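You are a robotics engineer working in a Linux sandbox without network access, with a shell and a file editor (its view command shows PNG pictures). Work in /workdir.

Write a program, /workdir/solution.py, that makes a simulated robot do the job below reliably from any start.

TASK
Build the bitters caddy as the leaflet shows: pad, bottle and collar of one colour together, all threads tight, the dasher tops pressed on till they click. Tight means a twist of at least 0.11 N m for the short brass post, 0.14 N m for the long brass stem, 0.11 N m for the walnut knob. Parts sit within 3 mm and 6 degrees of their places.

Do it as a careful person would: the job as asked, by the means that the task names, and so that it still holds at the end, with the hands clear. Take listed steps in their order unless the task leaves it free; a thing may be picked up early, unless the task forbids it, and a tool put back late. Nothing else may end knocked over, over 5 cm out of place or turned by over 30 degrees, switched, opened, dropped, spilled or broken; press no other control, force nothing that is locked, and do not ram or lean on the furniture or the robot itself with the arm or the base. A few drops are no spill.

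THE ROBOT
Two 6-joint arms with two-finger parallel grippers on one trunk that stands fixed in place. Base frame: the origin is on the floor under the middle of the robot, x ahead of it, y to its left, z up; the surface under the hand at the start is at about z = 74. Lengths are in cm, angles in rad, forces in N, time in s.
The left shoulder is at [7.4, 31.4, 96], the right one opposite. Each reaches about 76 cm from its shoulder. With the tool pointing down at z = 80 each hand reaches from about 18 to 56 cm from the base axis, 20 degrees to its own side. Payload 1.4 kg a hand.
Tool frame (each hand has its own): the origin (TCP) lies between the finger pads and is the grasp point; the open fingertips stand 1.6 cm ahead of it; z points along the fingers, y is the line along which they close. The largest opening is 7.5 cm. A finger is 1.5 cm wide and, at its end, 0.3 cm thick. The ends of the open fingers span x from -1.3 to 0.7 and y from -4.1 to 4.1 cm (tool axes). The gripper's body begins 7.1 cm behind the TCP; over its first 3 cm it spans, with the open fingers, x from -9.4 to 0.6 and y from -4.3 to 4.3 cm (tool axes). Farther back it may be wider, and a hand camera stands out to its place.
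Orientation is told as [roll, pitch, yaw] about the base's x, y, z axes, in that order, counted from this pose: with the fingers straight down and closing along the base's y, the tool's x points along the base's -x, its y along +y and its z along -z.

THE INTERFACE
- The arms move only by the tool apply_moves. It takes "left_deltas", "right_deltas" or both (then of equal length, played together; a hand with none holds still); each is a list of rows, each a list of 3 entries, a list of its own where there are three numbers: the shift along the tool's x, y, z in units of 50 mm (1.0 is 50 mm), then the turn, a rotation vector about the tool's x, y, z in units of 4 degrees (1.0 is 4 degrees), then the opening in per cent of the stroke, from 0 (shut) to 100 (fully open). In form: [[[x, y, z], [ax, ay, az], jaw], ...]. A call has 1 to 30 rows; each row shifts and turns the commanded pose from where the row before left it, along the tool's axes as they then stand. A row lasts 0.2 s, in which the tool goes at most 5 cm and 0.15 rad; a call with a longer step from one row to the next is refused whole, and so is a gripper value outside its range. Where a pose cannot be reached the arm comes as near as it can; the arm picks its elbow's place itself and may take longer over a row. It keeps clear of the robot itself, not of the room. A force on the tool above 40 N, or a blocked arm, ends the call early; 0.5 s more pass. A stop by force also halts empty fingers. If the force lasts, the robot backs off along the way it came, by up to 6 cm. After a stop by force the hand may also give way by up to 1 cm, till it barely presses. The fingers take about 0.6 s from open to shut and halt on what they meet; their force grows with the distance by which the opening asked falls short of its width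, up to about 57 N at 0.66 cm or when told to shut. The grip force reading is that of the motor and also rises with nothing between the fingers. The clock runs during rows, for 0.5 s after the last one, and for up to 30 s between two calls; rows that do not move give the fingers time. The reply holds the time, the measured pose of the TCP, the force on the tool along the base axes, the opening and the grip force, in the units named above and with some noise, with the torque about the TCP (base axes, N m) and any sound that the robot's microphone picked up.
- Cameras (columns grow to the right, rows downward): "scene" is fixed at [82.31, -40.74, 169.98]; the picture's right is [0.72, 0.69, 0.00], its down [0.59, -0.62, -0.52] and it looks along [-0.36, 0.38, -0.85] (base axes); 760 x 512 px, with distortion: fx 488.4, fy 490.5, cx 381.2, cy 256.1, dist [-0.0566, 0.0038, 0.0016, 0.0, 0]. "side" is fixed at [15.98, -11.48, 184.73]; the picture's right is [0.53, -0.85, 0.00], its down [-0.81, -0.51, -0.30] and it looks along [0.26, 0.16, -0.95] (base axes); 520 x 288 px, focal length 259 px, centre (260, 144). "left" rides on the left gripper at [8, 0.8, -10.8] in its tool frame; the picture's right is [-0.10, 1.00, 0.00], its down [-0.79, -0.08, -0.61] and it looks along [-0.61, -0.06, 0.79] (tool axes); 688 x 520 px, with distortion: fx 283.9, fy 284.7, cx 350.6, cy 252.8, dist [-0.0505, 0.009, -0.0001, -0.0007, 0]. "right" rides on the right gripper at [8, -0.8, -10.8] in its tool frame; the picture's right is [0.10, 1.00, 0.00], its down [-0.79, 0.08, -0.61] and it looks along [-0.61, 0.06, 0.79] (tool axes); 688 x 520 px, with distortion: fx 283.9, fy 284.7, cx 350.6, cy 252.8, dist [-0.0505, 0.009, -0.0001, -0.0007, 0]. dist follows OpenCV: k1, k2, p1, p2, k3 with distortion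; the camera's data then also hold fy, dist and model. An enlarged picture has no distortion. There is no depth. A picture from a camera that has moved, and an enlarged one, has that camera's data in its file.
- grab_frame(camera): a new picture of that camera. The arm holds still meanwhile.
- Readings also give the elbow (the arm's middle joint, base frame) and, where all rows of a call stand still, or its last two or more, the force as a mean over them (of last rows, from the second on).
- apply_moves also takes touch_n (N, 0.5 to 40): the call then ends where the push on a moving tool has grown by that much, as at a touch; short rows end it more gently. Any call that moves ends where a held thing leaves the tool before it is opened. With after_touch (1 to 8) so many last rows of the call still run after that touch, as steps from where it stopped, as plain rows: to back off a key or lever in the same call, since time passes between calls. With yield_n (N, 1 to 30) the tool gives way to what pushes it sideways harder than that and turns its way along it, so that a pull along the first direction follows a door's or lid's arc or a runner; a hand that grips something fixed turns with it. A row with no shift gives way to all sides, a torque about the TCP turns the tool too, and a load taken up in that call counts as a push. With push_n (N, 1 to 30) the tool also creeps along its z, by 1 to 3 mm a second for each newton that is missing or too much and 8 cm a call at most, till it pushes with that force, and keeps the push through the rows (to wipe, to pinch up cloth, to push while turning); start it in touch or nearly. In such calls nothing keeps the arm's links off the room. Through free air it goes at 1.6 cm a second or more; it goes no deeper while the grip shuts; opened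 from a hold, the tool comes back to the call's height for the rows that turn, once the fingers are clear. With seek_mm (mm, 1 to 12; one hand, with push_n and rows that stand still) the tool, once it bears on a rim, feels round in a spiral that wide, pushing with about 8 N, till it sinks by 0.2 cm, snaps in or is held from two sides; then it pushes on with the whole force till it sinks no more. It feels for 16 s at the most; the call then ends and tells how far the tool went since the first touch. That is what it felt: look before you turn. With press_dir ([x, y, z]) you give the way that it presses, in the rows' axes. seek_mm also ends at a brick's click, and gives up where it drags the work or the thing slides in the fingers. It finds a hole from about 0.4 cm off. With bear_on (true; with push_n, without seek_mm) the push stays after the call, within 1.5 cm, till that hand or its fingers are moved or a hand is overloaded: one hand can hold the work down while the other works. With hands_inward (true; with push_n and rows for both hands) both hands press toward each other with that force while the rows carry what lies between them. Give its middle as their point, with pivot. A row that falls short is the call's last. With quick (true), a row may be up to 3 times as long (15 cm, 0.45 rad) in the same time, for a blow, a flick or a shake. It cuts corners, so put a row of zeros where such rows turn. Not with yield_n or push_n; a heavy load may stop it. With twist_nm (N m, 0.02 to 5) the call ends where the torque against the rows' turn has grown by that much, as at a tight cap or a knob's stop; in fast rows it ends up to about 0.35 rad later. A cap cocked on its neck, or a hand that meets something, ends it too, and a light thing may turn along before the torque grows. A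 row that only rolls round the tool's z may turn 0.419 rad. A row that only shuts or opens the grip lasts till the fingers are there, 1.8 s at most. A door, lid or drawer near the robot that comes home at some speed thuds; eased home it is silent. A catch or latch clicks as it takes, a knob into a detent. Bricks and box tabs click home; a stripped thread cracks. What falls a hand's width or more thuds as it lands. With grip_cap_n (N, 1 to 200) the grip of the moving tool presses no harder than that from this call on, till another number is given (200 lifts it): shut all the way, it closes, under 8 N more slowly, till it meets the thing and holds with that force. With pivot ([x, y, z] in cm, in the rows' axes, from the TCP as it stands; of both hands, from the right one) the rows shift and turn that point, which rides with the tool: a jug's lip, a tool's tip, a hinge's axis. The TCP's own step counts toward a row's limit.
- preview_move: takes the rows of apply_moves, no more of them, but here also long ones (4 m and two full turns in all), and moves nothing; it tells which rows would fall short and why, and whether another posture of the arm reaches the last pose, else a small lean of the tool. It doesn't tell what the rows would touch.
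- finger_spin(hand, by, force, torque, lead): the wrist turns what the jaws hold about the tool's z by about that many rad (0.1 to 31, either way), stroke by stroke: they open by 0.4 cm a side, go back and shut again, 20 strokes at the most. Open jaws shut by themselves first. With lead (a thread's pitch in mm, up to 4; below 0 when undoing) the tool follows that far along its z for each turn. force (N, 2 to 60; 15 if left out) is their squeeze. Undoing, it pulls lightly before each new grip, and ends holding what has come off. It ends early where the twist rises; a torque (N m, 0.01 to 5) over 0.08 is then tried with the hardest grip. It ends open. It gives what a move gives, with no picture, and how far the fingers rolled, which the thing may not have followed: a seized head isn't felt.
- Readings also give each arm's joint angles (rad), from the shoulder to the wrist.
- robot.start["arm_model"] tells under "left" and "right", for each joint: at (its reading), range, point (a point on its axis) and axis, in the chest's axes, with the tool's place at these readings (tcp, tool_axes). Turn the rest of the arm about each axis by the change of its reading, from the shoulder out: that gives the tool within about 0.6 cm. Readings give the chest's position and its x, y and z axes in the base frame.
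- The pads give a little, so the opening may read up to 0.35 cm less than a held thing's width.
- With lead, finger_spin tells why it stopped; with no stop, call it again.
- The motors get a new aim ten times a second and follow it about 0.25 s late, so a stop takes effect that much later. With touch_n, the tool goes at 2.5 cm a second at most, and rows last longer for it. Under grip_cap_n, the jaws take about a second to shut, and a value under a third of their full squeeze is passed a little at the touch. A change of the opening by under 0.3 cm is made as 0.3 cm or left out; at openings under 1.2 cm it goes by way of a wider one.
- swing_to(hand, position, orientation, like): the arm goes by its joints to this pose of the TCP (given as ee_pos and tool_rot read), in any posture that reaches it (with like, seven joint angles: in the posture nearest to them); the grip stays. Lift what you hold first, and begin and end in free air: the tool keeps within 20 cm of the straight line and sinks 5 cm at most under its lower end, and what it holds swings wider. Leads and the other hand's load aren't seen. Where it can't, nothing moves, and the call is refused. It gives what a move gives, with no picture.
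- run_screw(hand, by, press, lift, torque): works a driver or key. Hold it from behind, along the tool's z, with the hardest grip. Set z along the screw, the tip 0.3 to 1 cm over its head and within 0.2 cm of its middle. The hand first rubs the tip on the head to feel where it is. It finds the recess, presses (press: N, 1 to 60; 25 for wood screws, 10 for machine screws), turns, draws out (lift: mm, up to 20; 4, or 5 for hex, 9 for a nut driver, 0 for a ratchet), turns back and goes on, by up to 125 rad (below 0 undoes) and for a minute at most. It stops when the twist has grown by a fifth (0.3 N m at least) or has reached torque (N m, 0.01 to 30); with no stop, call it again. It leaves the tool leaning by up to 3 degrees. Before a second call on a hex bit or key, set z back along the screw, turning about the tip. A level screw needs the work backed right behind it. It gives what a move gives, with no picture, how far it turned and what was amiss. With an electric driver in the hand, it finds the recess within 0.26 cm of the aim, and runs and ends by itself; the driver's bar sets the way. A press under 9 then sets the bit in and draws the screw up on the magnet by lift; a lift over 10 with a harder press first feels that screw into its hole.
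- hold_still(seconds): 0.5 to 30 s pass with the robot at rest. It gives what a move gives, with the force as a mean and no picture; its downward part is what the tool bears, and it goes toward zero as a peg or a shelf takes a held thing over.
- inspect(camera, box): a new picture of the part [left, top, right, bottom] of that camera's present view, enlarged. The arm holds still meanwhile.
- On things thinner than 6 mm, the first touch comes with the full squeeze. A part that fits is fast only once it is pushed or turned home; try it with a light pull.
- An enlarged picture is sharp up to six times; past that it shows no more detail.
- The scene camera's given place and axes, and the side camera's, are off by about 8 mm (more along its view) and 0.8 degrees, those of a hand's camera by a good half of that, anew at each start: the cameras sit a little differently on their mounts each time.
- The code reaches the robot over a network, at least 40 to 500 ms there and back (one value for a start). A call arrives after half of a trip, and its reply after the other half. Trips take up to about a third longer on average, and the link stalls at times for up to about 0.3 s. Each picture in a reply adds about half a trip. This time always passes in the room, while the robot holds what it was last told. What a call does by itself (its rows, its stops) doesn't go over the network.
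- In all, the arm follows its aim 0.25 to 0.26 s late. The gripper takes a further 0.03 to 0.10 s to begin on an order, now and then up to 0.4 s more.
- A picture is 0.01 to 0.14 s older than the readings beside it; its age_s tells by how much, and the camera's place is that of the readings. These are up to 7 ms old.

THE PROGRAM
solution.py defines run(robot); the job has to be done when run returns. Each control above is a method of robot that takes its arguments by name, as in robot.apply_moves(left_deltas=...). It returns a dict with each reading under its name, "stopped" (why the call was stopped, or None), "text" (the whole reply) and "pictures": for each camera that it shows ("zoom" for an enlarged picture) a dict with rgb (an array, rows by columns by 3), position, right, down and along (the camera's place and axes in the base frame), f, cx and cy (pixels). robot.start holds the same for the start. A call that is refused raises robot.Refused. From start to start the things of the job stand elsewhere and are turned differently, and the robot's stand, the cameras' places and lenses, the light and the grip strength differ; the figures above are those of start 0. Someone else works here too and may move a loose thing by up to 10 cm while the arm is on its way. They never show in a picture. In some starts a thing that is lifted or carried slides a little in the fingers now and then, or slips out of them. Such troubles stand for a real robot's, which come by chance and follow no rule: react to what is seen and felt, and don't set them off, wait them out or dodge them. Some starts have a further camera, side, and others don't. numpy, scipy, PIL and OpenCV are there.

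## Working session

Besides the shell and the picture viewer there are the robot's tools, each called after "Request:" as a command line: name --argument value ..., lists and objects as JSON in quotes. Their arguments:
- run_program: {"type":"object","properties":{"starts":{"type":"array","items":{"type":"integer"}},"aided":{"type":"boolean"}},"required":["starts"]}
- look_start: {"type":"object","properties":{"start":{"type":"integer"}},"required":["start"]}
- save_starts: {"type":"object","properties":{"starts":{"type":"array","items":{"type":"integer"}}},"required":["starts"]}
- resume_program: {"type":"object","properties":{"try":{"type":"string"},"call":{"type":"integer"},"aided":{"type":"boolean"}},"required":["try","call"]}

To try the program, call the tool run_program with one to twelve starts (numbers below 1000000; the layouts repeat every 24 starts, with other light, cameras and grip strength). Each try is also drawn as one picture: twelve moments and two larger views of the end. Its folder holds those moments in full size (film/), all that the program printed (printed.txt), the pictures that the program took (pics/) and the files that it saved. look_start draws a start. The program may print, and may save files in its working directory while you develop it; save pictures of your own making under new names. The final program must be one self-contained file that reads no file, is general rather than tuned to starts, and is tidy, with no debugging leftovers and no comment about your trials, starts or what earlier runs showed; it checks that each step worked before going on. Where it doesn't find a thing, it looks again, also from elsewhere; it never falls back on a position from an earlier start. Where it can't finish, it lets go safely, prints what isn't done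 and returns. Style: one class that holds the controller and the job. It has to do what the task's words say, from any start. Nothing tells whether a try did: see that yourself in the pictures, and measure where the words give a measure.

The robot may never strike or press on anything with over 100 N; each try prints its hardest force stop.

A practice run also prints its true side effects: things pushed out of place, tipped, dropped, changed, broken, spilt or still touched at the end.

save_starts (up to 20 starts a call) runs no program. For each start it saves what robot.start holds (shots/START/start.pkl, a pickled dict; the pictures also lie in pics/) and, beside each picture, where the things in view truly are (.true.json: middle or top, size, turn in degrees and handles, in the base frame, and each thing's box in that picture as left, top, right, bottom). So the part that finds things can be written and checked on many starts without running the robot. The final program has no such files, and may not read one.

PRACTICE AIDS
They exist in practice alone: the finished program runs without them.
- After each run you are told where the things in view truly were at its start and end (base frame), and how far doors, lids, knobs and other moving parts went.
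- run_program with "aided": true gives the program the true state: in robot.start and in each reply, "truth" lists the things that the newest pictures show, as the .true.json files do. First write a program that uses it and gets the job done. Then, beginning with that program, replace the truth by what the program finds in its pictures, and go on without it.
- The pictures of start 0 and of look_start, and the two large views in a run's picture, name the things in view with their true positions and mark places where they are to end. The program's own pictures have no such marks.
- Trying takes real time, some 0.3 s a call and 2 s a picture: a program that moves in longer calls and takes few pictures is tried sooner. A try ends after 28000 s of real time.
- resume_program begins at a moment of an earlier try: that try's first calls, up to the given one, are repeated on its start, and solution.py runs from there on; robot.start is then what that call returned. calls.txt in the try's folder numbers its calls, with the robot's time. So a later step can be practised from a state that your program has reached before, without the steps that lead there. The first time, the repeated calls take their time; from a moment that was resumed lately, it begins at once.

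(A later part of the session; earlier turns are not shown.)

```bash
cd /workdir; cat src/30_arm.py
```

```text
class CaddyBuilder:
    """The arms' controller, their sight, and the job."""

    def __init__(self, robot):
        self.robot, self.reply = robot, robot.start
        self.left, self.right = self.arms = self.new_arm("left", 1), self.new_arm("right", -1)
        self.parts = []
        self.stands = 0  # how often the base has been moved
        self.base = self.new_part("base", None, None, (0, 0, 0))
        self.base.on = self.base.done = True
        self.setbacks, self.chance = 0, np.random.default_rng(0)  # setbacks in a step give other ways a chance
        self.new_part("post", "brass", self.base, (0, 0, 2))
        bottles = [self.new_part("bottle", colour, self.base, (*at, 1.22)) for colour, at in POCKETS.items()]
        plate = self.new_part("plate", None, self.base, (0, 0, 5.6))
        stem = self.new_part("stem", "brass", plate, (0, 0, 1.8))
        for bottle in bottles:
            self.new_part("collar", bottle.colour, bottle, (0, 0, 8.2))
        for bottle in bottles:
            self.new_part("dasher", None, bottle, (0, 0, 9.6))
        self.new_part("knob", None, stem, (0, 0, 7))

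    def new_part(self, kind, colour, host, seat):
        """Adds a part, in the leaflet's order. Its pose is None while it isn't known where it is."""
        place = (host.place if host else np.eye(4)) @ pose(seat)
        self.parts.append(Record(kind=kind, colour=colour, name=f"{colour or ''} {kind}".strip(), shape=SHAPES[kind],
                                 host=host, seat=pose(seat), place=place, pose=None, last_seen=WORK, missed=[],
                                 on=False, done=False))
        return self.parts[-1]

    # ---- Arms ----

    def new_arm(self, name, side):
        start = self.robot.start
        model = {key: np.array(value, float) for key, value in start["arm_model"][name].items()}
        axes = model["axis"][JOINTS] / norm(model["axis"][JOINTS], axis=1, keepdims=True)
        points = model["point"][JOINTS]
        twists = np.zeros((6, 4, 4))
        twists[:, :3, :3] = np.cross(np.eye(3), axes[:, None])
        twists[:, :3, 3] = np.cross(points, axes)
        read = Record(rest=model["at"][JOINTS], twists=twists, foot=pose(start["chest position"]),
                      lines=np.stack([np.c_[axes, np.zeros(6)], np.c_[points, np.ones(6)]], -1),
                      tool=pose(model["tcp"], Rotation.from_matrix(model["tool_axes"].T).as_rotvec()))
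        limits = model["range"][JOINTS].T + [[0.08], [-0.08]]
        limits[0, 2] = 0.6  # the elbow stays bent
        picture = start["pictures"][name]
        arm = Record(name=name, side=side, read=read, true=read, limits=limits, lens=dict(picture, rgb=None),
                     size=picture["rgb"].shape[1::-1], shoulder=points[0] + start["chest position"],
                     command=self.read_pose(name), joints=read.rest, goal=read.rest, play=np.zeros(6),
                     bias=np.zeros(6), opening=STROKE, width=STROKE, held=None, adrift=False, views=[])
        arm.mount = arm.read_mount = arm.finger_mount = inv(arm.command) @ self.camera_pose(picture)
        return arm

    def read_pose(self, name):
        turn = Rotation.from_euler("xyz", self.reply[name + "_tool_rot"]).as_rotvec()
        return pose(self.reply[name + "_ee_pos"], turn) @ FINGERS_DOWN

    def note(self, reply):
        self.reply = reply
        for arm in self.arms:
            guess = np.array(reply[arm.name + "_joint angles"])[JOINTS]
            arm.joints = joints_for(arm.read, self.read_pose(arm.name), guess)[0]
            arm.width = reply[arm.name + "_grip_width"]

    @staticmethod
    def tool(arm):
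        """Where the tool truly is, as far as the calibration tells."""
        return kinematics(arm.true, arm.joints)[0]

    def reach(self, arm, tools, guess=None):
        if guess is None:
            way = tools[..., :2, 3] - arm.shoulder[:2]
            guess = np.tile([0, 0.5, 1.5, 0.9, np.pi / 2, 0], way.shape[:-1] + (1,))
            guess[..., 0] = np.arctan2(way[..., 1], way[..., 0]) * arm.read.lines[0, 2, 0]
        return joints_for(arm.true, tools, guess, arm.limits)

    def send(self, arm, aims):
        """Leads the commanded pose through these joint angles, one row each."""
        tools = [arm.command]
        for tool in kinematics(arm.read, np.array(aims))[0]:
            step = difference(tools[-1], tool)
            steps = np.linspace(0, step, 2 + int(max(norm(step[:3]) / 4.9, norm(step[3:]) / 0.145)))[1:]
            tools.extend(stepped(tools[-1], steps))
        del tools[0]
        for first in range(0, len(tools), 30):
            ends = tools[first:first + 30]
            steps = difference(np.eye(4), inv([arm.command, *ends[:-1]]) @ np.array(ends))
            rows = [[list(step[:3] / 5), list(step[3:] / np.radians(4)), 100 * arm.opening / STROKE]
                    for step in steps.round(7)]
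            arm.command = ends[-1]
            self.play(arm, rows)

    def play(self, arm, rows, **options):
        self.note(self.robot.apply_moves(**{arm.name + "_deltas": rows}, **options))
        heard = self.reply["text"].partition("heard:")[2].partition("\n")[0]
        if arm.held and arm.held.kind == "dasher" and ("snap" in heard or "click" in heard):
            arm.held.on = True
        if self.reply["stopped"] or "out of reach" in self.reply["text"]:
            arm.command, arm.goal, arm.adrift = self.read_pose(arm.name), arm.joints, True
            raise RuntimeError(self.reply["stopped"] or "the arm can't go that way")

    def follow(self, arm, path, force=(0, 0, 0), shake=None):
        """Moves along joint angles, aiming ahead by the friction's lag and by the force wanted (one, or one a row).

        With a shake, given for the first and last row, the aims go to and fro so that no joint sticks.
        """
        pushes = np.broadcast_to(force, (len(path), 3))[:, None] @ kinematics(arm.true, np.array(path))[1][:, :3]
        aims = []
        for number, (goal, push) in enumerate(zip(path, pushes[:, 0] / STIFFNESS)):
            arm.play = np.clip(arm.play + 6 * (goal - arm.goal), -PLAY, PLAY) * (shake is None)
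            swing = 0 if shake is None else np.interp(number + 1, [0, len(path)], shake) * (-1) ** number
            arm.goal = goal
            aims.append(goal + arm.play + swing * SHAKE + arm.bias + push)
        self.send(arm, aims)

    @staticmethod
    def eased(arm, corners, speed):
        """Rows of joint angles through the corners, with a soft start and end."""
        dense = np.vstack([np.linspace(a, b, 9)[:-1] for a, b in zip(corners, corners[1:])] + [corners[-1]])
        tools = kinematics(arm.read, dense)[0]
        steps = difference(tools[:-1], tools[1:])
        efforts = np.max([norm(steps[:, :3], axis=1) / 4.2, norm(steps[:, 3:], axis=1) / 0.125,
                          abs(np.diff(dense, axis=0)).max(1) / 0.16], 0)
        marks = np.r_[0, np.cumsum(efforts + 1e-9)]
        count = int(1.5 * marks[-1] / speed) + 2
        times = np.arange(1, count + 1) / count
        return np.array([np.interp((3 - 2 * times) * times ** 2 * marks[-1], marks, joint) for joint in dense.T]).T

    def line(self, arm, tool, speed=0.4, **options):
        """Moves the tool straight to a pose."""
        start = kinematics(arm.true, arm.goal)[0]
        tools = stepped(start, np.linspace(0, difference(start, tool), 7))
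        corners = self.reach(arm, tools, np.tile(arm.goal, (7, 1)))[0]
        self.follow(arm, self.eased(arm, corners, speed), **options)

    def settle(self, arm, tolerance=0.25):
        """Lets the arm come to rest on its goal in free air, and learns how far it sags there."""
        misses = []
        for number in range(8):
            self.follow(arm, [arm.goal] * 14, shake=(3.2, 0))
            arm.bias = arm.bias + (arm.goal - arm.joints) / (1.4 + 0.6 * number)
            misses.append(norm(difference(self.tool(arm), kinematics(arm.true, arm.goal)[0])[:3] * [1, 1, 0.7]))
            if misses[-1] < tolerance * 1.12 ** number:
                break
            if number > 1 and min(misses[-3:]) > 0.6:
                arm.goal, arm.bias, arm.adrift = arm.joints, np.zeros(6), True
                raise RuntimeError("something is in the hand's way")
        self.misses = misses

    def anchor(self, arm):
        """Sets the commanded pose anew, in free air, since grips and stops shift it by an unknown amount."""
        arm.command, arm.goal, arm.bias, arm.adrift = self.read_pose(arm.name), arm.joints, np.zeros(6), False
        at, turn, joints = (self.reply[arm.name + key] for key in ("_ee_pos", "_tool_rot", "_joint angles"))
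        self.note(self.robot.swing_to(hand=arm.name, position=at, orientation=turn, like=joints))

    def grip(self, arm, opening, force=200):
        arm.adrift |= arm.opening == 0
        arm.opening = min(opening, STROKE)
        self.play(arm, [[[0, 0, 0], [0, 0, 0], 100 * arm.opening / STROKE]] * 2, grip_cap_n=force)

    def clearance(self, shape, frames, things, floor=TRAY):
        """For each of the shape's poses, about its distance from the things and the floor."""
        clouds = moved(frames, shape.cloud)
        least = np.minimum(clouds[..., 2].min(1) - floor, 3)
        for thing in things:
            near = norm(clouds - moved(thing.pose, [thing.shape.middle]), axis=2).min(1) < thing.shape.radius + 6
            if near.any():
                from_thing = outside(thing.shape, moved(inv(thing.pose), clouds[near]))
                from_shape = outside(shape, moved(inv(frames[near]) @ thing.pose, thing.shape.cloud))
                least[near] = np.min([least[near], from_thing.min(1), from_shape.min(1)], 0)
        return least

    def other(self, arm):
        return self.right if arm is self.left else self.left

    def obstacles(self, arm, *ignored):
        """All that stands about, with the other hand and its load."""
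        other = self.other(arm)
        if other.held:
            other.held.pose = self.tool(other) @ other.grasp
        hand = Record(shape=hand_shape(round(other.width * 2) / 2), pose=self.tool(other))
        return [hand, TRUNK, *self.known(arm.held, *ignored)]

    def rate(self, arm, tools, opening, things, floor=TRAY):
        """Joint angles for each tool pose, and a cost: high for strain or little room, infinite where it can't be."""
        joints, reached = self.reach(arm, tools)
        costs = np.full(len(tools), np.inf)
        if reached.any():
            room = self.clearance(hand_shape(opening), tools[reached], things, floor)
            spare = np.minimum(joints - arm.limits[0], arm.limits[1] - joints)
            strain = (8 * (abs(joints[:, 2] - 1.7) - 0.65).clip(0) ** 2 + 3 * (abs(joints[:, 3]) - 1.2).clip(0) ** 2
                      + 0.5 * (joints[:, 4] - np.pi / 2) ** 2 + 0.1 * joints[:, 5] ** 2
                      + 30 * ((0.15 - spare).clip(0) ** 2).sum(1))
            costs[reached] = strain[reached] + 4 * (0.7 - room).clip(0) ** 2 + np.where(room < 0, np.inf, 0)
        return joints, costs + 0.15 * np.clip(self.setbacks - 1, 0, 4) * self.chance.random(len(tools))

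    @staticmethod
    def cheapest(costs, trouble):
        if not np.isfinite(costs).any():
            raise RuntimeError(trouble)
        return costs.argmin()

    def travel(self, arm, goal):
        """Goes to these joint angles by the lowest arch that keeps hand and load clear."""
        if arm.adrift:
            self.anchor(arm)
        things = self.obstacles(arm)
        ways = []
        for rise, fall in sorted(grid(*[[0, 0.1, 0.22, 0.4]] * 2).tolist(), key=sum):
            raised = np.clip([arm.goal, goal] + np.outer([rise, fall], [0, -1, 0, 1, 0, 0]), *arm.limits)
            path = self.eased(arm, [arm.goal, *raised, goal], 1)
            tools = kinematics(arm.true, np.vstack([arm.goal, self.eased(arm, [arm.goal, *raised, goal], 0.6)]))[0]
            room = self.clearance(hand_shape(round(arm.width * 2) / 2), tools, things)
            if arm.held:
                room = np.minimum(room, self.clearance(arm.held.shape, tools @ arm.grasp, things))
            wanted = np.minimum(2, np.min([room[end] + 0.3 * norm(tools[:, :3, 3] - tools[end, :3, 3], axis=1)
                                           for end in (0, -1)], 0) - 0.1)
            ways.append(((room - wanted).min(), path))
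            if ways[-1][0] >= 0:
                break
        self.follow(arm, max(ways, key=lambda way: way[0])[1])

    def go(self, arm, tool):
        for guess in (None, arm.goal):
            joints, reached = self.reach(arm, tool, guess)
            if reached:
                return self.travel(arm, joints)
        raise RuntimeError("the hand can't get there")

    def park(self, arm):
        joints = self.reach(arm, aimed([24, 42 * arm.side, 99], 0.6 * arm.side, 0, Z))[0]
        if abs(joints - arm.goal).max() > 0.15:
            self.travel(arm, joints)
```

```bash
cd /workdir; cat src/40_sight.py src/50_setup.py
```

```text
    # ---- Sight ----

    @staticmethod
    def camera_pose(picture):
        axes = np.column_stack([picture["right"], picture["down"], picture["along"]])
        return pose(picture["position"], Rotation.from_matrix(axes).as_rotvec())

    def look(self, arm, points, margin):
        """An enlarged picture of these points, with a margin in cm, from the hand's camera."""
        lens = Record(pose=self.tool(arm) @ arm.mount, focus=arm.lens["f"], centre=[arm.lens["cx"], arm.lens["cy"]])
        pixels = project(lens, points)
        border = margin * lens.focus / norm(points.mean(0) - lens.pose[:3, 3])
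        half = np.array(arm.size) * np.clip(((np.ptp(pixels, axis=0) / 2 + border) / arm.size).max(), 1 / 12, 0.5)
        middle = np.clip((pixels.min(0) + pixels.max(0)) / 2, half, arm.size - half)
        box = np.r_[middle - half, middle + half].round().astype(int).tolist()
        picture = self.robot.inspect(camera=arm.name, box=box)["pictures"]["zoom"]
        arm.joints = joints_for(arm.read, self.camera_pose(picture) @ inv(arm.read_mount), arm.joints)[0]
        return Record(pose=self.tool(arm) @ arm.mount, focus=picture["f"], rgb=picture["rgb"], arm=arm,
                      centre=np.array([picture["cx"], picture["cy"]]) - 0.5, fields={},
                      image=cv2.GaussianBlur(picture["rgb"].astype(np.float32), (0, 0), 0.8),
                      hand=Record(shape=hand_shape(round(arm.width, 1)).without_camera, pose=self.tool(arm)))

    @staticmethod
    def tinted(shot, colour, richness=1.0):
        """One where the picture has this colour (or everywhere, for no colour), and zero elsewhere."""
        if colour is None:
            return np.ones(shot.image.shape[:2], np.float32)
        hue, spread, saturation = HUES[colour]
        hsv = cv2.cvtColor(shot.image / 255, cv2.COLOR_RGB2HSV)
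        return np.float32((abs((hsv[..., 0] - hue + 180) % 360 - 180) < spread)
                          & (hsv[..., 1] > richness * saturation) & (hsv[..., 2] > 0.1))

    def outline(self, shot, shape, frame, count, covers=()):
        """Points on the edges of a shape, or a group, that the picture should show, their pixels and normals."""
        if hasattr(shape, "members"):
            group = [Record(shape=part.shape, pose=frame @ part.place) for part in shape.members]
            return [np.vstack(column) for column in zip(*(
                self.outline(shot, one.shape, one.pose, int(count * min(one.shape.radius / 8, 1)),
                             [other for other in [*covers, *group] if other is not one]) for one in group))]
        eye = moved(inv(frame), [shot.pose[:3, 3]])[0]
        starts, ends, one, other = shape.edges.transpose(1, 0, 2)
        facing = ((eye - starts) * one).sum(1) > 0, ((eye - starts) * other).sum(1) > 0
        shown = (facing[0] != facing[1]) | ((one * other).sum(1) < 0.93) & (facing[0] | (len(shape.holes) > 0))
        points, ways = along_edges(starts[shown], ends[shown], count)
        seen = ~hidden(shape, points, eye)
        points, ways = moved(frame, points[seen]), ways[seen] @ frame[:3, :3].T
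        pixels, seen = project(shot, points), in_view(shot, points, covers)
        normals = (project(shot, points + 0.01 * ways) - pixels)[:, ::-1] * [1, -1]
        return points[seen], pixels[seen], normals[seen] / norm(normals[seen], axis=1, keepdims=True)

    def scan(self, shot, shape, frame, shifts, step, covers=()):
        """How well the shape's outline matches the picture's edges at each of these shifts."""
        points, _, normals = self.outline(shot, shape, frame, 200, covers)
        if len(points) < 20:
            return np.zeros(len(shifts))
        blur = max(1, round(0.6 * step * shot.focus / norm(frame[:3, 3] - shot.pose[:3, 3])))
        if blur not in shot.fields:
            smooth = cv2.GaussianBlur(shot.image, (0, 0), blur)
            slopes = (cv2.Scharr(smooth, -1, 1, 0) + 1j * cv2.Scharr(smooth, -1, 0, 1)) * blur / 32
            field = (slopes ** 2).sum(2) / ((abs(slopes) ** 2).sum(2) + 30)
            shot.fields[blur] = np.dstack([field.real, field.imag]).astype(np.float32)
        doubled = (normals @ [1, 1j]) ** 2
        found = sample(shot.fields[blur], project(shot, points + shifts[:, None]))
        return (found[..., 0] @ doubled.real + found[..., 1] @ doubled.imag) / len(points)

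    @staticmethod
    def edge_offsets(shot, pixels, normals, reach):
        """How far along each normal the likeliest edge lies, and how clear it is."""
        steps = np.arange(-reach - 1, reach + 1.01, 0.5)
        lines, sideways = pixels[:, None] + steps[:, None] * normals[:, None], (normals[:, ::-1] * [1, -1])[:, None]
        levels = np.mean([sample(shot.image, lines + side * sideways) for side in (-3, -1.5, 0, 1.5, 3)], 0)
        slopes = norm(levels[:, 2:] - levels[:, :-2], axis=2)
        before, here, after, steps = slopes[:, :-2], slopes[:, 1:-1], slopes[:, 2:], steps[2:-2]
        clear = here ** 2 / (here ** 2 + 25) * (here >= before) * (here >= after)
        best = np.arange(len(pixels)), (clear * here ** 0.3 * np.exp(-0.8 * (steps / reach) ** 2)).argmax(1)
        fine = 0.25 * (before - after)[best] / np.minimum((before - 2 * here + after)[best], -1e-6)
        return steps[best[1]] + fine.clip(-0.25, 0.25), clear[best]

    def fit(self, shot, shape, frame, doubt, covers=(), about=None, start=None, reaches=(6, 4, 2.5, 1.5)):
        """The pose at which the shape's edges lie on the picture's, and the share of them that do.

        The frame is the pose expected, and doubt its six spreads, along the axes of the frame "about".
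        """
        about = pose(frame[:3, 3]) if about is None else about
        change = np.zeros(6) if start is None else difference(np.eye(4), inv(about) @ start @ inv(frame) @ about)
        firmness = np.diag(np.array(doubt, float) ** -2)
        for reach in reaches:
            now = about @ pose(change[:3], change[3:]) @ inv(about) @ frame
            points, pixels, normals = self.outline(shot, shape, now, 500, covers)
            if len(points) < 25:
                return frame, 0
            offsets, clear = self.edge_offsets(shot, pixels, normals, reach)
            nudged = change + 1e-4 * np.eye(6)
            nudged = moved(about @ pose(nudged[:, :3], nudged[:, 3:]) @ inv(about) @ frame @ inv(now), points)
            slopes = ((project(shot, nudged) - pixels) * normals).sum(2) / 1e-4
            step = np.zeros(6)
            for softness in np.geomspace(reach, max(0.4, reach / 5), 6):
                weighted = slopes * 0.5 * clear / (1 + ((offsets - step @ slopes) / softness) ** 2)
                step = np.linalg.solve(weighted @ slopes.T + firmness, weighted @ offsets - firmness @ change)
            change += step
        share = np.mean((abs(offsets - step @ slopes) < 0.9) * clear)
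        return about @ pose(change[:3], change[3:]) @ inv(about) @ frame, share

    def locate(self, shot, shape, frame, span, doubt, covers=(), about=None, plane=None):
        """Like fit, after a search up to span away: across the view, or along the two axes of a plane."""
        step = max(span / 25, 2.5 * norm(frame[:3, 3] - shot.pose[:3, 3]) / shot.focus)
        plane = shot.pose[:3, :2].T if plane is None else plane
        shifts = grid(*[np.arange(-span, span + step / 2, step)] * 2) @ plane
        scores = self.scan(shot, shape, frame, shifts, step, covers) * (1 - 0.1 * (norm(shifts, axis=1) / span) ** 2)
        return surest(self.fit(shot, shape, frame, doubt, covers, about, pose(shifts[best]) @ frame)
                      for best in itertools.islice(peaks(scores, shifts, 2.5 * step), 3))

    def known(self, *ignored):
        return [part for part in self.parts if part.pose is not None and all(part is not one for one in ignored)]

    def compare(self, shot, part, frame, span, doubt):
        """How surely the picture shows the part near a pose (about 1 if plainly), and the pose that it shows."""
        covers, middle = [shot.hand, *self.known(part)], pose(moved(frame, [part.shape.middle])[0])
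        starts = middle @ spin(Z, [0, 0.07, -0.07, 0.16, -0.16] if lies(frame) else [0]) @ inv(middle) @ frame
        frame, share = surest(self.locate(shot, part.shape, start, span, doubt, covers, middle, LEVEL)
                              for start in starts)
        core = moved(frame, part.shape.cloud * [0.8, 0.8, 1])
        core = np.vstack([core[:1], core[in_view(shot, core, covers)]])
        filled = sample(cv2.dilate(self.tinted(shot, part.colour), np.ones((7, 7))), project(shot, core)).mean()
        needed = 0.3 if part.colour != "brass" else 0.9 if lies(frame) else 0.01 if part.on else 0.5
        return share / KINDS[part.kind].clear * min(1, (filled + 0.01) / needed), frame

    def sight_caddy(self, shot, span=0.7, turns=(0,)):
        """Corrects the pose of all that is built so far, as one thing, and tells whether the picture shows it."""
        caddy = Record(members=[part for part in self.parts if part.done])
        covers = [shot.hand, *self.known(*caddy.members)]
        doubt, about = [span, span, 0.25, 0.01, 0.01, 0.05], pose(self.base.pose[:3, 3] + 5 * Z)
        seen, share = self.fit(shot, caddy, self.base.pose, doubt, covers, about, reaches=(9, 6, 4, 2.5, 1.5))
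        for turn in turns:
            if share < 0.55:
                found = self.locate(shot, caddy, self.base.pose @ spin(Z, turn), span, doubt, covers, about, LEVEL)
                seen, share = surest([(seen, share), found])
        self._sure = share
        if share > 0.3:
            shift = seen @ inv(self.base.pose)
            for part in self.known():
                part.pose = seen @ part.place if part.done else shift @ part.pose if part.on else part.pose
        return share > 0.3

    def view(self, arm, point, distance, turn=0.0, lean=0.0, lowest=TRAY + 4):
        """Takes the camera to see a point clear of the fingers, as near to this turn and lean as can be."""
        extras = grid(np.arange(8) * 0.12, [0, 0.3, 0.6], [0, 0.12, 0.24])
        spots = arm.mount[:3, 3] + np.outer(distance * (1 - extras[:, 2]), [-0.27, 0, 0.963])
        tools = aimed(point, self.bearing(arm, point) + turn * (1 - extras[:, 1]), lean + extras[:, 0], spots)
        joints, costs = self.rate(arm, tools, STROKE, self.obstacles(arm), lowest)
        costs += extras @ [3, 3, 6]
        if np.isfinite(costs.min()):
            self.travel(arm, joints[costs.argmin()])
        return np.isfinite(costs.min())

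    @staticmethod
    def bearing(arm, point):
        return np.arctan2(point[1] - arm.shoulder[1], point[0] - arm.shoulder[0])

    # ---- Calibration ----

    def sight_fingers(self, arm):
        """Finds where the camera sits on the hand from the fingertips in its picture."""
        tips = hand_shape(round(arm.width, 2), True)
        shot = self.look(arm, moved(self.tool(arm), tips.cloud), 1.3)
        starts = pose(np.outer(np.arange(-1, 1.1, 0.4), shot.pose[:3, 2])) @ shot.hand.pose
        seen, share = surest(self.locate(shot, tips, start, 1.3, [0.5] * 3 + [0.004] * 3) for start in starts)
        if share > 0.3:
            arm.mount = arm.finger_mount = inv(seen) @ shot.pose
        return share > 0.3

    def pads_in(self, shot):
        """The base's rough pose from its blue, green and red pads, or None."""
        colours = list(POCKETS)[:3]
        pads = np.array([(*POCKETS[colour], 1.4) for colour in colours])
        corners = (pads - pads.mean(0)) @ [1, 1j, 0]
        spots = {colour: [] for colour in colours}
        for colour, richness in itertools.product(colours, (1, 0.6)):
            mask = self.tinted(shot, colour, richness).astype(np.uint8)
            _, _, stats, middles = cv2.connectedComponentsWithStats(mask)
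            spots[colour] += [middles[n] for n in np.argsort(-stats[:, 4])[:7] if n and stats[n, 4] > 60]
        least, rough, chosen = 1, None, None
        for pixels in itertools.product(*spots.values()):
            rays = np.c_[(pixels - shot.centre) / shot.focus, np.ones(3)] @ shot.pose[:3, :3].T
            flat = (shot.pose[:3, 3] + rays * (TABLE + 1.4 - shot.pose[2, 3]) / rays[:, 2:]) @ [1, 1j, 0]
            ratios = (flat - flat.mean()) / corners
            misfit = ratios.std() / 0.25 + abs(abs(ratios.mean()) - 1) / 0.6
            if misfit < least:
                middle = flat.mean() - ratios.mean() * (pads.mean(0) @ [1, 1j, 0])
                least, chosen = misfit, pixels
                rough = pose([middle.real, middle.imag, TABLE], Z * np.angle(ratios.mean()))
        if rough is None:
            return None
        change = least_squares(lambda x: np.append(project(shot, moved(rough @ pose(x[:3], x[3:]), pads)) - chosen,
                                                   x[3:5] * 40), np.zeros(6)).x
        return rough @ pose(change[:3], change[3:])

    def sight_base(self, arm, point, distance, turn, lean, margin, lowest=TRAY + 6):
        """Looks for the empty base near a point, and keeps the view for the calibration."""
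        if not self.view(arm, point, distance, turn, lean, lowest):
            return False
        shot = self.look(arm, point + grid([-7, 7], [-7, 7], [0]), margin)
        rough = self.pads_in(shot)
        if rough is None:
            return False
        seen, share = self.fit(shot, SHAPES["base"], rough, [2] * 3 + [0.1] * 3, [shot.hand],
                               reaches=(14, 9, 6, 4, 2.5, 1.5))
        if share < 0.5:
            return False
        if self.base.pose is None:
            self.base.pose = seen
        elif len(arm.views) > 2 and arm.views[-1][2] == self.stands:
            self.stands += int(norm(difference(seen, self.base.pose) * [1, 1, 0, 0, 0, 15]) > 2)
        arm.views.append((arm.joints, inv(shot.pose) @ seen, self.stands))
        self.calibrate()
        return True

    def calibrate(self):
        """Fits joint offsets, foot and camera of both arms, and the base's stands, to all views of the base."""
        spreads = np.r_[0.02, 0.02, 0.02, 0.06, 0.06, 0.06, 1, 1, 1, 0.008, 0.008, 0.008, 0.06, 0.06, 0.06]

        def model(arm, x):
            chain = Record(**vars(arm.read))
            chain.rest, chain.foot = chain.rest - x[:6], pose(x[6:9]) @ chain.foot
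            return chain, pose(x[12:], x[9:12]) @ arm.finger_mount

        def stand(x):
            flat = x[30:].reshape(-1, 3)
            return pose(flat * [1, 1, 0] + TABLE * Z, flat * Z)

        def misfits(x):
            rows = [x[:30] / np.tile(spreads, 2)]
            for arm, own in zip(self.arms, (x[:15], x[15:30])):
                chain, mount = model(arm, own)
                if arm.views:
                    joints, seen, stands = map(np.array, zip(*arm.views))
                    rows.append(difference(stand(x)[stands], kinematics(chain, joints)[0] @ mount @ seen)
                                / ([0.04] * 3 + [0.003] * 3))
            return np.concatenate(rows, axis=None)

        guess = np.zeros(33 + 3 * self.stands)
        for arm in self.arms:
            for joints, seen, number in arm.views:
                seen = kinematics(arm.true, joints)[0] @ arm.mount @ seen
                guess[30 + 3 * number:33 + 3 * number] = *seen[:2, 3], np.arctan2(seen[1, 0], seen[0, 0])
        for loss, scale in (("linear", 1), ("soft_l1", 2), ("cauchy", 5)):
            guess = least_squares(misfits, guess, loss=loss, f_scale=scale, x_scale="jac", max_nfev=25).x
        for arm, own in zip(self.arms, (guess[:15], guess[15:30])):
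            arm.true, arm.mount = model(arm, own)
        self.base.pose = stand(guess)[-1]
        self._cal = Record(x=guess, fun=misfits(guess))

    # ---- Getting ready ----

    def find_base(self, arm):
        self.park(self.other(arm))
        if not arm.views:
            for at, opening in (((30, 17), 4), ((30, 17), 6), ((24, 25), 3), ((35, 8), 5)):
                self.go(arm, aimed([at[0], at[1] * arm.side, 93], -0.5 * arm.side, 0, Z))
                self.grip(arm, opening)
                if self.sight_fingers(arm):
                    break
        self.grip(arm, STROKE)
        near = [] if self.base.pose is None else [self.base.pose[:2, 3]]
        for at in [*near, (47, 6), (36, 0), (52, 18), (52, -8), (38, 15), (38, -15), (60, 5)]:
            if any(self.sight_base(arm, np.r_[at, TABLE + 2], 36, turn, 0.15, 20, TABLE + 14) for turn in (0, 0.5)):
                return
        raise RuntimeError("the base isn't to be found")

    def study_base(self, arm, views):
        """Calibrates an arm on the base from these (distance, turn, lean) views."""
        self.park(self.other(arm))
        if not arm.views or arm.views[-1][2] < self.stands:
            self.find_base(arm)
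        for distance, turn, lean in views:
            self.sight_base(arm, self.base.pose[:3, 3] + 2 * Z, distance, turn, lean, 3 if len(arm.views) > 1 else 6)

    def slide_base(self, arm):
        """Pinches the wall between two pockets and slides the base to where both hands can work upright."""
        yaw = np.arctan2(self.base.pose[1, 0], self.base.pose[0, 0])
        target = pose([*WORK, TABLE], Z * (yaw - yaw % (np.pi / 2) + np.pi / 4))
        walls, headings, leans = grid(QUARTERS, [0, np.pi], np.arange(8) * 0.1).T
        holds = spin(Z, walls) @ aimed([-4.1, 0, 1.3], headings, leans, [0.35, 0, 1.6])
        things = self.obstacles(arm, self.base)
        joints, costs = self.rate(arm, pose(3 * Z) @ self.base.pose @ holds, STROKE, things)
        costs += self.rate(arm, target @ holds, STROKE, things)[1] + 1.5 * leans
        best = self.cheapest(costs, "the hand can't get at the base")
        self.travel(arm, joints[best])
        self.settle(arm)
        if not self.sight_caddy(self.look(arm, moved(self.base.pose, self.base.shape.cloud), 1), 1.5):
            return
        self.line(arm, self.base.pose @ holds[best])
        self.grip(arm, 0)
        end = target @ holds[best]
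        for _ in range(3):
            way = difference(self.tool(arm), end)[:3]
            if not 3.5 < arm.width < 4.8 or norm(way) < 1:
                break
            self.line(arm, end, 0.2, force=8 * way / norm(way))
            arm.goal = arm.joints
        self.follow(arm, [arm.goal] * 3)
        if arm.width > 3.5:
            self.base.pose = self.tool(arm) @ inv(holds[best])
        self.stands += 1
        self.grip(arm, STROKE)
        self.line(arm, pose(3 * Z) @ self.tool(arm))

    def prepare(self):
        """Finds the base, brings it near, and calibrates both arms on it."""
        self.find_base(self.left)
        for _ in range(4):
            if norm(self.base.pose[:2, 3] - WORK) < 2.5:
                break
            arm = self.left if self.base.pose[1, 3] > 0 else self.right
            self.study_base(arm, [(28, 0.6, 0.3), (28, -0.6, 0.5)] if len(arm.views) < 3 else [])
            self.slide_base(arm)
            self.find_base(arm)
        views = [(25, 0, 0), (27, 1.3, 0), (27, -1.3, 0), (24, 0, 0.65), (24, 0.7, 0.35), (24, -0.7, 0.35)]
        for arm in self.arms:
            self.study_base(arm, views)
```

```bash
cd /workdir; cat src/60_handling.py src/70_job.py
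```

```text
    # ---- Handling ----

    def sight(self, shot, part, span, doubt, least):
        """Corrects the pose of a part that isn't held, and tells whether the picture shows it."""
        sure, seen = self.compare(shot, part, part.pose, span, doubt)
        if sure > least:
            part.pose = seen
        return sure > least

    def sight_loose(self, shot, part, span):
        if not self.sight(shot, part, span, [1, 1, 0.3, 0.01, 0.01, 0.1], 0.45 if part.colour in POCKETS else 0.6):
            self.lose(part)
            raise RuntimeError(f"the {part.name} isn't where it was")

    def sight_held(self, shot):
        """Corrects how the part sits in the fingers, in which it may have slid or swung."""
        arm, part, tool = shot.arm, shot.arm.held, shot.hand.pose
        doubt = [0.3, 0.04, 0.2, 0.006, 0.06, 0.06 if part.kind == "plate" else 0.006]
        best, grasp, covers = 0, arm.grasp, [shot.hand, *self.known(part)]
        for swing, span in [(0, 0.6)] + [(swing, 1.5) for swing in (0, 0.15, -0.15, 0.3, -0.3, 0.5, -0.5)]:
            if best < 0.85:
                seen, share = self.locate(shot, part.shape, tool @ pose(PAD, swing * Y) @ pose(-PAD) @ arm.grasp, span,
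                                          doubt, covers, tool @ pose(PAD), tool[:3, [0, 2]].T)
                if share / KINDS[part.kind].clear > max(best + 0.03, 0.4):
                    best, grasp = share / KINDS[part.kind].clear, inv(tool) @ seen
        self._s = best
        arm.grasp = grasp

    def best_hold(self, arm, part, opening, leans):
        """The hand's best pose in the part's frame, with one of these leans against the part's axis."""
        headings = QUARTERS if part.kind == "plate" else HEADINGS
        offsets = [0, -0.8, -1.6] if lies(part.pose) and part.colour == "brass" else [0]
        headings, leans, offsets = grid(headings, leans, offsets).T
        points = np.outer(KINDS[part.kind].hold + offsets, Z) + 0.15 * part.pose[2, :3] * lies(part.pose)
        tools = part.pose @ aimed(points, headings, leans, PAD)
        kept = tools[:, 2, 2] < -0.55
        tools, things = tools[kept], self.obstacles(arm, part)
        floor = moved(part.pose, part.shape.cloud)[:, 2].min() - 0.35
        costs = sum(self.rate(arm, pose(rise * Z) @ tools, opening, things, floor)[1] for rise in (0, 4))
        costs += (2 * np.arccos(-tools[:, 2, 2].clip(-1)) + 2 * abs(tools[:, 2, 1]) - 0.5 * offsets[kept]
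                  + 0.2 * norm(difference(self.tool(arm), tools)[:, 3:], axis=1))
        costs += 2 * sum((tools[:, :3, 1] @ closing) ** 8 for closing in part.missed)
        return inv(part.pose) @ tools[self.cheapest(costs, f"the hand can't get at the {part.name}")]

    def take_hold(self, arm, part, leans):
        """Closes the fingers on a part, after a look at it and its neighbours from just above."""
        kind = KINDS[part.kind]
        low = lies(part.pose) or kind.hold < 1.2  # wider fingers could straddle a tray's rim there
        opening = round(kind.width + (1 if low else 1.6), 1)
        self.grip(arm, opening)
        for attempt in range(5):
            hold = self.best_hold(arm, part, opening, leans)
            cloud = moved(part.pose, part.shape.cloud)
            rise = max(4, cloud[:, 2].max() + 2.5 - moved(part.pose @ hold, [PAD])[0, 2])
            hover = pose(rise * Z) @ part.pose @ hold
            way = difference(self.tool(arm), hover)
            if attempt and norm(way[:3]) < 1.5 and norm(way[3:]) < 0.2:
                break
            self.go(arm, hover)
            self.settle(arm, 0.4)
            shot = self.look(arm, cloud, 4)
            self.sight_loose(shot, part, 3)
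            for other in self.known(part):
                shown = in_view(shot, moved(other.pose, other.shape.cloud), [shot.hand, part]).mean()
                if shown > 0.5 and not other.on:
                    self.sight(shot, other, 2.5, [1, 1, 0.3, 0.01, 0.01, 0.05], 0.75)
        self.line(arm, hover)
        self.settle(arm, 0.15)
        self.sight_loose(self.look(arm, moved(part.pose, part.shape.cloud), 2.2), part, 0.7)
        self.line(arm, pose((rise - 1.5) * Z) @ part.pose @ hold)
        self.line(arm, part.pose @ hold, 0.2)
        self.settle(arm, 0.15)
        self.grip(arm, 0, kind.squeeze)
        if abs(arm.width - kind.width + 0.1) > 0.3:
            part.missed.append(self.tool(arm)[:3, 1])
            raise RuntimeError(f"the fingers missed the {part.name}")
        arm.held, arm.grasp = part, inv(self.tool(arm)) @ part.pose
        arm.grasp = pose(-Y * moved(arm.grasp, [moved(hold, [PAD])[0] * Z])[0, 1]) @ arm.grasp

    def pick(self, arm, part, leans):
        self.take_hold(arm, part, leans)
        part.on, part.missed = False, []
        self.line(arm, pose(4.5 * Z) @ kinematics(arm.true, arm.goal)[0], 0.2)

    def let_go(self, arm):
        part = arm.held
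        arm.goal = arm.joints
        self.follow(arm, [arm.goal] * 8, -Z, shake=(2, 0))
        part.pose = self.tool(arm) @ arm.grasp
        self.grip(arm, arm.width + 1.2)
        arm.held = None
        below = [one for one in self.known() if one.on] if part.on else [part]
        top = max(moved(one.pose, one.shape.cloud)[:, 2].max() for one in below)
        self.line(arm, pose(np.clip(top + 1.5 - self.tool(arm)[2, 3], 4, 8) * Z) @ self.tool(arm), 0.25)

    def set_down(self, arm, on_side):
        """Puts the held part on the free strip along the table's front: upright, or lying handy to be stood up."""
        part = arm.held
        self.sight_held(self.look(arm, moved(self.tool(arm) @ arm.grasp, part.shape.cloud), 1))
        closing, ahead = arm.grasp[1:3, :3]
        roll = np.arctan2(-closing[0], closing[1])
        arm.grasp = arm.grasp @ spin(Z, roll + np.pi * (ahead[:2] @ [np.cos(roll), np.sin(roll)] < 0))
        rest = on_its_side(part.shape) if on_side else np.eye(4)
        # A hand that would lean too far leaves the part slightly tipped, and it rocks upright.
        tipped = rest if on_side else spin(Y, np.clip(np.arccos(-ahead[2]) - STEEPEST, 0, 0.15))
        tipped = pose(-Z * moved(tipped, part.shape.cloud)[:, 2].min()) @ tipped
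        places = grid([25, 28, 31], np.outer([1, -1], [15, 19, 24, 29, 34]).ravel(), [TABLE], HEADINGS)
        places = pose(places[:, :3], np.outer(places[:, 3], Z))
        things, opening = [RIMS, *self.obstacles(arm)], round(arm.width + 1.2, 1)
        holds = [tipped @ inv(arm.grasp)] + [rest @ aimed(KINDS[part.kind].hold * Z, np.pi, ASKEW, PAD)] * on_side
        costs = sum(self.rate(arm, pose(rise * Z) @ places @ hold, opening, things, TABLE - 0.5)[1]
                    for rise in (0, 4) for hold in holds)
        costs += (3 - self.clearance(part.shape, places @ rest, things, 0)) ** 2
        place = places[self.cheapest(costs, f"there is no room to put the {part.name} down")]
        self.go(arm, pose(3 * Z) @ place @ holds[0])
        self.settle(arm)
        self.line(arm, place @ holds[0], 0.15)
        self.follow(arm, [arm.goal] * 12, -3 * Z, shake=(2, 1))
        self.tell("  set down", inv(place @ tipped) @ self.tool(arm) @ arm.grasp, self.reply[arm.name + "_moment"])
        self.let_go(arm)
        part.pose = place @ rest

    def fetch(self, part):
        """Lifts a part, standing it up first if it lies, and tells which hand has it."""
        self.find(part)
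        arm = self.left if part.pose[1, 3] > WORK[1] else self.right
        self.park(self.other(arm))
        if lies(part.pose):
            self.pick(arm, part, np.outer([1, -1], np.arange(4, 9) * np.pi / 12).ravel())
            self.set_down(arm, True)
            self.pick(arm, part, [ASKEW])
            self.set_down(arm, False)
        # Only at about this lean do the fingers pass between the bottles with the plate.
        self.pick(arm, part, [0.33, 0.39] if part.kind == "plate" else np.arange(10) * 0.09)
        return arm

    # ---- Fitting ----

    def easiest_turn(self, arm, target):
        """The turn about the target's axis at which the hand best brings its part there."""
        part = arm.held
        turns = spin(Z, QUARTERS if part.kind == "plate" else HEADINGS)
        things, opening = self.obstacles(arm), round(arm.width + 1.2, 1)
        stages = [np.eye(4), pose((KINDS[part.kind].hovers + 1.5) * Z)] + [spin(Z, -0.9)] * (part.kind in THREADS)
        costs = sum(self.rate(arm, target @ stage @ turns @ inv(arm.grasp), opening, things, TABLE)[1]
                    for stage in stages)
        return turns[self.cheapest(costs, f"there is no room to fit the {part.name}")]

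    def sight_seat(self, arm, seat, grasp_too):
        """Corrects the pose of the held part's host, and maybe the grasp, and tells whether the host is in sight."""
        part, host = arm.held, arm.held.host
        shown = np.vstack([moved(self.tool(arm) @ arm.grasp, part.shape.cloud), moved(host.pose @ seat, [-2 * Z])])
        shot = self.look(arm, shown, 3)
        if grasp_too:
            self.sight_held(shot)
        part.pose = shot.hand.pose @ arm.grasp
        if not self.sight_caddy(shot):
            return False
        play = {"bottle": [0.08, 0.08, 0.01, 0.003, 0.003, 0.001], "plate": [0.05, 0.05, 0.03, 0.002, 0.002, 0.04]}
        if host.kind in play and self.sight(shot, host, 0.2, play[host.kind], 0.6):
            host.place = inv(self.base.pose) @ host.pose
        return True

    def line_up(self, arm):
        """Holds the part above its seat, by pictures of both. Gives the seat, turned as suits the hand."""
        part, kind, planned = arm.held, KINDS[arm.held.kind], None
        for attempt in range(5):
            if planned is None or norm(difference(planned, arm.grasp)[3:]) > 0.1:
                seat, planned = part.seat @ self.easiest_turn(arm, part.host.pose @ part.seat), arm.grasp
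            hover = part.host.pose @ seat @ pose(kind.hovers * Z) @ inv(arm.grasp)
            way = difference(self.tool(arm), hover)
            if attempt and norm(way[:3]) < 0.8 and norm(way[3:]) < 0.06:
                return seat
            self.go(arm, pose(1.5 * Z) @ hover)
            self.line(arm, hover, 0.2)
            self.settle(arm)
            if not self.sight_seat(arm, seat, True):
                self.find_caddy(arm)
        raise RuntimeError(f"the {part.name} doesn't come to rest over its seat")

    def mate(self, arm):
        """Slips the held part onto its host, wiggling it where it bears on a rim."""
        part, kind = arm.held, KINDS[arm.held.kind]
        seat = self.line_up(arm)
        # The hand creeps outward as it presses, so it aims a hair short, and by another amount after a setback.
        short = 0.07 * ((part.kind not in THREADS) + (0, 1, -1)[self.setbacks % 3])
        aside = pose(-short * spin(Z, self.bearing(arm, part.host.pose[:3, 3]))[:3, 0])

        def above(height):
            return aside @ part.host.pose @ seat @ pose(height * Z) @ inv(arm.grasp)

        def height():
            return (inv(part.host.pose @ seat) @ self.tool(arm) @ arm.grasp)[2, 3]

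        if part.kind == "plate":
            self.line(arm, above(6.5), 0.1)
            self.settle(arm, 0.1)
        self.line(arm, above(kind.meets + 0.45), 0.1)
        self.settle(arm)
        self.sight_seat(arm, seat, False)
        self.line(arm, above(kind.meets + 0.35), 0.1)
        self.settle(arm, 0.07)
        self.probe(arm, seat, "near")
        self.line(arm, above(kind.meets - 0.3), 0.05)
        angles, sinks = np.arange(14) * np.pi / 6, kind.meets - kind.rests > 0.3
        for sideways in (0, 0.8, 1.6, 2.4, 3.2) if sinks else (1.2, 0):
            pushes = np.c_[sideways * np.cos(angles), sideways * np.sin(angles), [-2.5] * 14]
            self.follow(arm, [arm.goal] * 14, pushes, shake=(2, 1.5))
            self.probe(arm, seat, f"wiggle{sideways}")
            if sinks and height() < kind.meets - 0.25:
                self.line(arm, above(kind.rests), 0.1, force=-1.5 * Z, shake=(1.5, 1.5))
                self.follow(arm, [arm.goal] * 10, -3 * Z, shake=(2, 0.5))
                break
        self.probe(arm, seat, "down")
        if height() > kind.rests + 0.25:
            raise RuntimeError(f"the {part.name} doesn't go on")
        if part.kind in THREADS:
            self.twist(arm, (self.tool(arm) @ arm.grasp)[:3, 3], 0.9)
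            self.probe(arm, seat, "turned")
            arm.goal, before = arm.joints, height()
            self.follow(arm, [arm.goal] * 12, 4 * Z, shake=(2.5, 1))
            self.probe(arm, seat, "pulled")
            if height() > before + 0.45:
                raise RuntimeError(f"the {part.name} hasn't caught its thread")

    def twist(self, arm, axis, angle):
        """Turns the tool clockwise about an upright axis, along the thread, and tells the torque at the end."""
        start = kinematics(arm.true, arm.goal)[0]
        angles = np.linspace(0, -angle, 13)
        tools = pose(axis + np.outer(angles, Z) * PITCH / (2 * np.pi)) @ spin(Z, angles) @ pose(-axis) @ start
        self.follow(arm, self.eased(arm, self.reach(arm, tools)[0], 1), -1.5 * Z * (angle > 0))
        return self.reply[arm.name + "_moment"][2]

    def tighten(self, arm, part):
        """Turns a part home with an upright hand, stroke by stroke, till it resists with more than the twist asked."""
        kind, (tight, squeeze) = KINDS[part.kind], THREADS[part.kind]

        def start(rise):
            point = moved(self.base.pose @ part.place, [(kind.hold + rise) * Z])[0]
            return point, aimed(point, self.bearing(arm, point) + 1.7, 0, PAD)

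        self.grip(arm, kind.width + 1.2)
        self.go(arm, start(5)[1])
        self.settle(arm)
        if not self.sight_caddy(self.look(arm, moved(part.pose, part.shape.cloud), 5)):
            self.find_caddy(arm)
            raise RuntimeError("the caddy has moved")
        free = []
        for stroke in range(int(kind.rests / 0.06) + 7):
            point, tool = start(max(0, kind.rests - 0.06 * stroke))
            self.line(arm, tool, 0.3)
            self.settle(arm)
            if stroke:  # the first stroke, with open fingers, tells the wrist's own friction
                self.grip(arm, 0, squeeze)
                if abs(arm.width - kind.width + 0.1) > 0.3:
                    self.lose(part)
                    raise RuntimeError(f"the {part.name} isn't on its thread")
            turned = hard = 0  # one plainly hard reading will do, or two that are hard enough
            while hard < 2 and (hard or turned < 3):
                step = 0.2 if hard else min(0.525, 3.15 - turned)
                twist, turned = self.twist(arm, point, step), turned + step
                self.tell("  stroke", stroke, turned, twist)
                excess = twist - np.median(free) - tight if stroke else 0
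                hard = hard + 1 + (excess > 0.15) if excess > 0.04 else 0
                free += [] if hard else [twist]
            self.follow(arm, [arm.goal] * 2)
            self.grip(arm, kind.width + 1.2)
            if hard:
                part.pose = self.base.pose @ part.place
                self.line(arm, pose(5 * Z) @ self.tool(arm), 0.3)
                return
            self.twist(arm, point, -turned)
        raise RuntimeError(f"the {part.name} doesn't get tight")

    def press(self, arm):
        """Presses the held dasher top down, ever harder, till it clicks."""
        force = 3
        while not arm.held.on and force < 36:
            self.follow(arm, [arm.goal] * 8, np.outer(np.linspace(force, force + 8, 6)[[0, 1, 2, 3, 4, 5, 5, 5]], -Z))
            force += 8
        self.tell("  press", force, arm.held.on, self.reply[arm.name + "_contact_force"])
        self.follow(arm, [arm.goal] * 6, np.outer(np.linspace(force, 0, 6), -Z))
        if not arm.held.on:
            raise RuntimeError("the dasher top doesn't click")

    # ---- The job ----

    def confirm(self, arm, part):
        """Checks in a picture that a part sits in its place, looking from other sides if it doesn't seem so."""
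        seen = False
        for turn in (None, 0, 0.9, -0.9):
            cloud = moved(self.base.pose @ part.place, part.shape.cloud)
            if turn is None or self.view(arm, cloud.mean(0), 28, turn, 0.3, TABLE + 15):
                shot = self.look(arm, cloud, 4.5)
                if self.sight_caddy(shot) and self.sight(shot, part, 0.8, [0.3, 0.3, 0.15, 0.03, 0.03, 0.03], 0.45):
                    seen, offset = True, inv(self.base.pose @ part.place) @ part.pose
                    self.tell("  confirm", offset)
                    shift = moved(offset, [part.shape.middle])[0] - part.shape.middle
                    if norm(shift[:2]) < 0.3 and shift[2] < 0.3 and offset[2, 2] > np.cos(0.09):
                        part.place = part.place @ spin(Z, np.arctan2(offset[1, 0], offset[0, 0]))
                        return
        if part.kind not in THREADS:
            part.on = False
            if not seen:
                self.lose(part)
        raise RuntimeError(f"the {part.name} isn't in its place")

    def install(self, part):
        """Takes one part through its step of the leaflet, from whatever state it is in."""
        arm = next((arm for arm in self.arms if arm.held is part), None)
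        if not part.on:
            arm = arm or self.fetch(part)
            self.mate(arm)
            if part.kind == "dasher":
                self.press(arm)
            part.on = True
        arm = arm or min(self.arms, key=lambda arm: norm(self.tool(arm)[:2, 3] - WORK))
        if arm.held:
            self.let_go(arm)
        if part.kind in THREADS:
            self.tighten(arm, part)
        if part.kind != "dasher":  # its click has told that it is home
            self.confirm(arm, part)
        part.pose, part.done = self.base.pose @ part.place, True

    def regain(self):
        """After a setback: sees what the hands still hold, and takes them clear."""
        for arm in self.arms:
            part = arm.held
            if part and arm.width < KINDS[part.kind].width - 0.6:
                part.pose, arm.held = self.tool(arm) @ arm.grasp, None
                self.lose(part)
            elif part and part.on:
                self.let_go(arm)
                continue
            if not arm.held and arm.opening == 0:
                self.grip(arm, arm.width + 1.2)
            if self.tool(arm)[2, 3] < TABLE + 21:
                arm.goal = arm.joints
                self.line(arm, pose(5 * Z) @ self.tool(arm), 0.2)

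    def persist(self, action, *arguments):
        """Tries an action over and over, now and then from scratch, with empty hands."""
        for attempt in range(10):
            self.setbacks = attempt
            try:
                if attempt:
                    self.regain()
                if attempt in (4, 7):
                    self.stand_back()
                return action(*arguments)
            except (RuntimeError, ValueError, self.robot.Refused) as setback:
                print("Setback:", setback)
                self.tell("SETBACK", str(setback))
        raise RuntimeError("too many setbacks")

    def stand_back(self):
        """Puts down whatever a hand still holds, and takes both hands away."""
        for arm in self.arms:
            if arm.held:
                self.set_down(arm, bool(arm.grasp[2, 2] > -0.5))
        for arm in self.arms:
            self.park(arm)

    def build(self):
        try:
            self.persist(self.prepare)
            self.persist(self.survey)
            for part in self.parts[1:]:
                self.persist(self.install, part)
        except RuntimeError as trouble:
            print("Giving up:", trouble)
        try:
            self.persist(self.regain)
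            self.persist(self.stand_back)
        except RuntimeError as trouble:
            print("The hands aren't clear:", trouble)
        missing = [part.name for part in self.parts if not part.done]
        print("Not done: " + ", ".join(missing) if missing else "The caddy is built.")


def run(robot):
    CaddyBuilder(robot).build()
```

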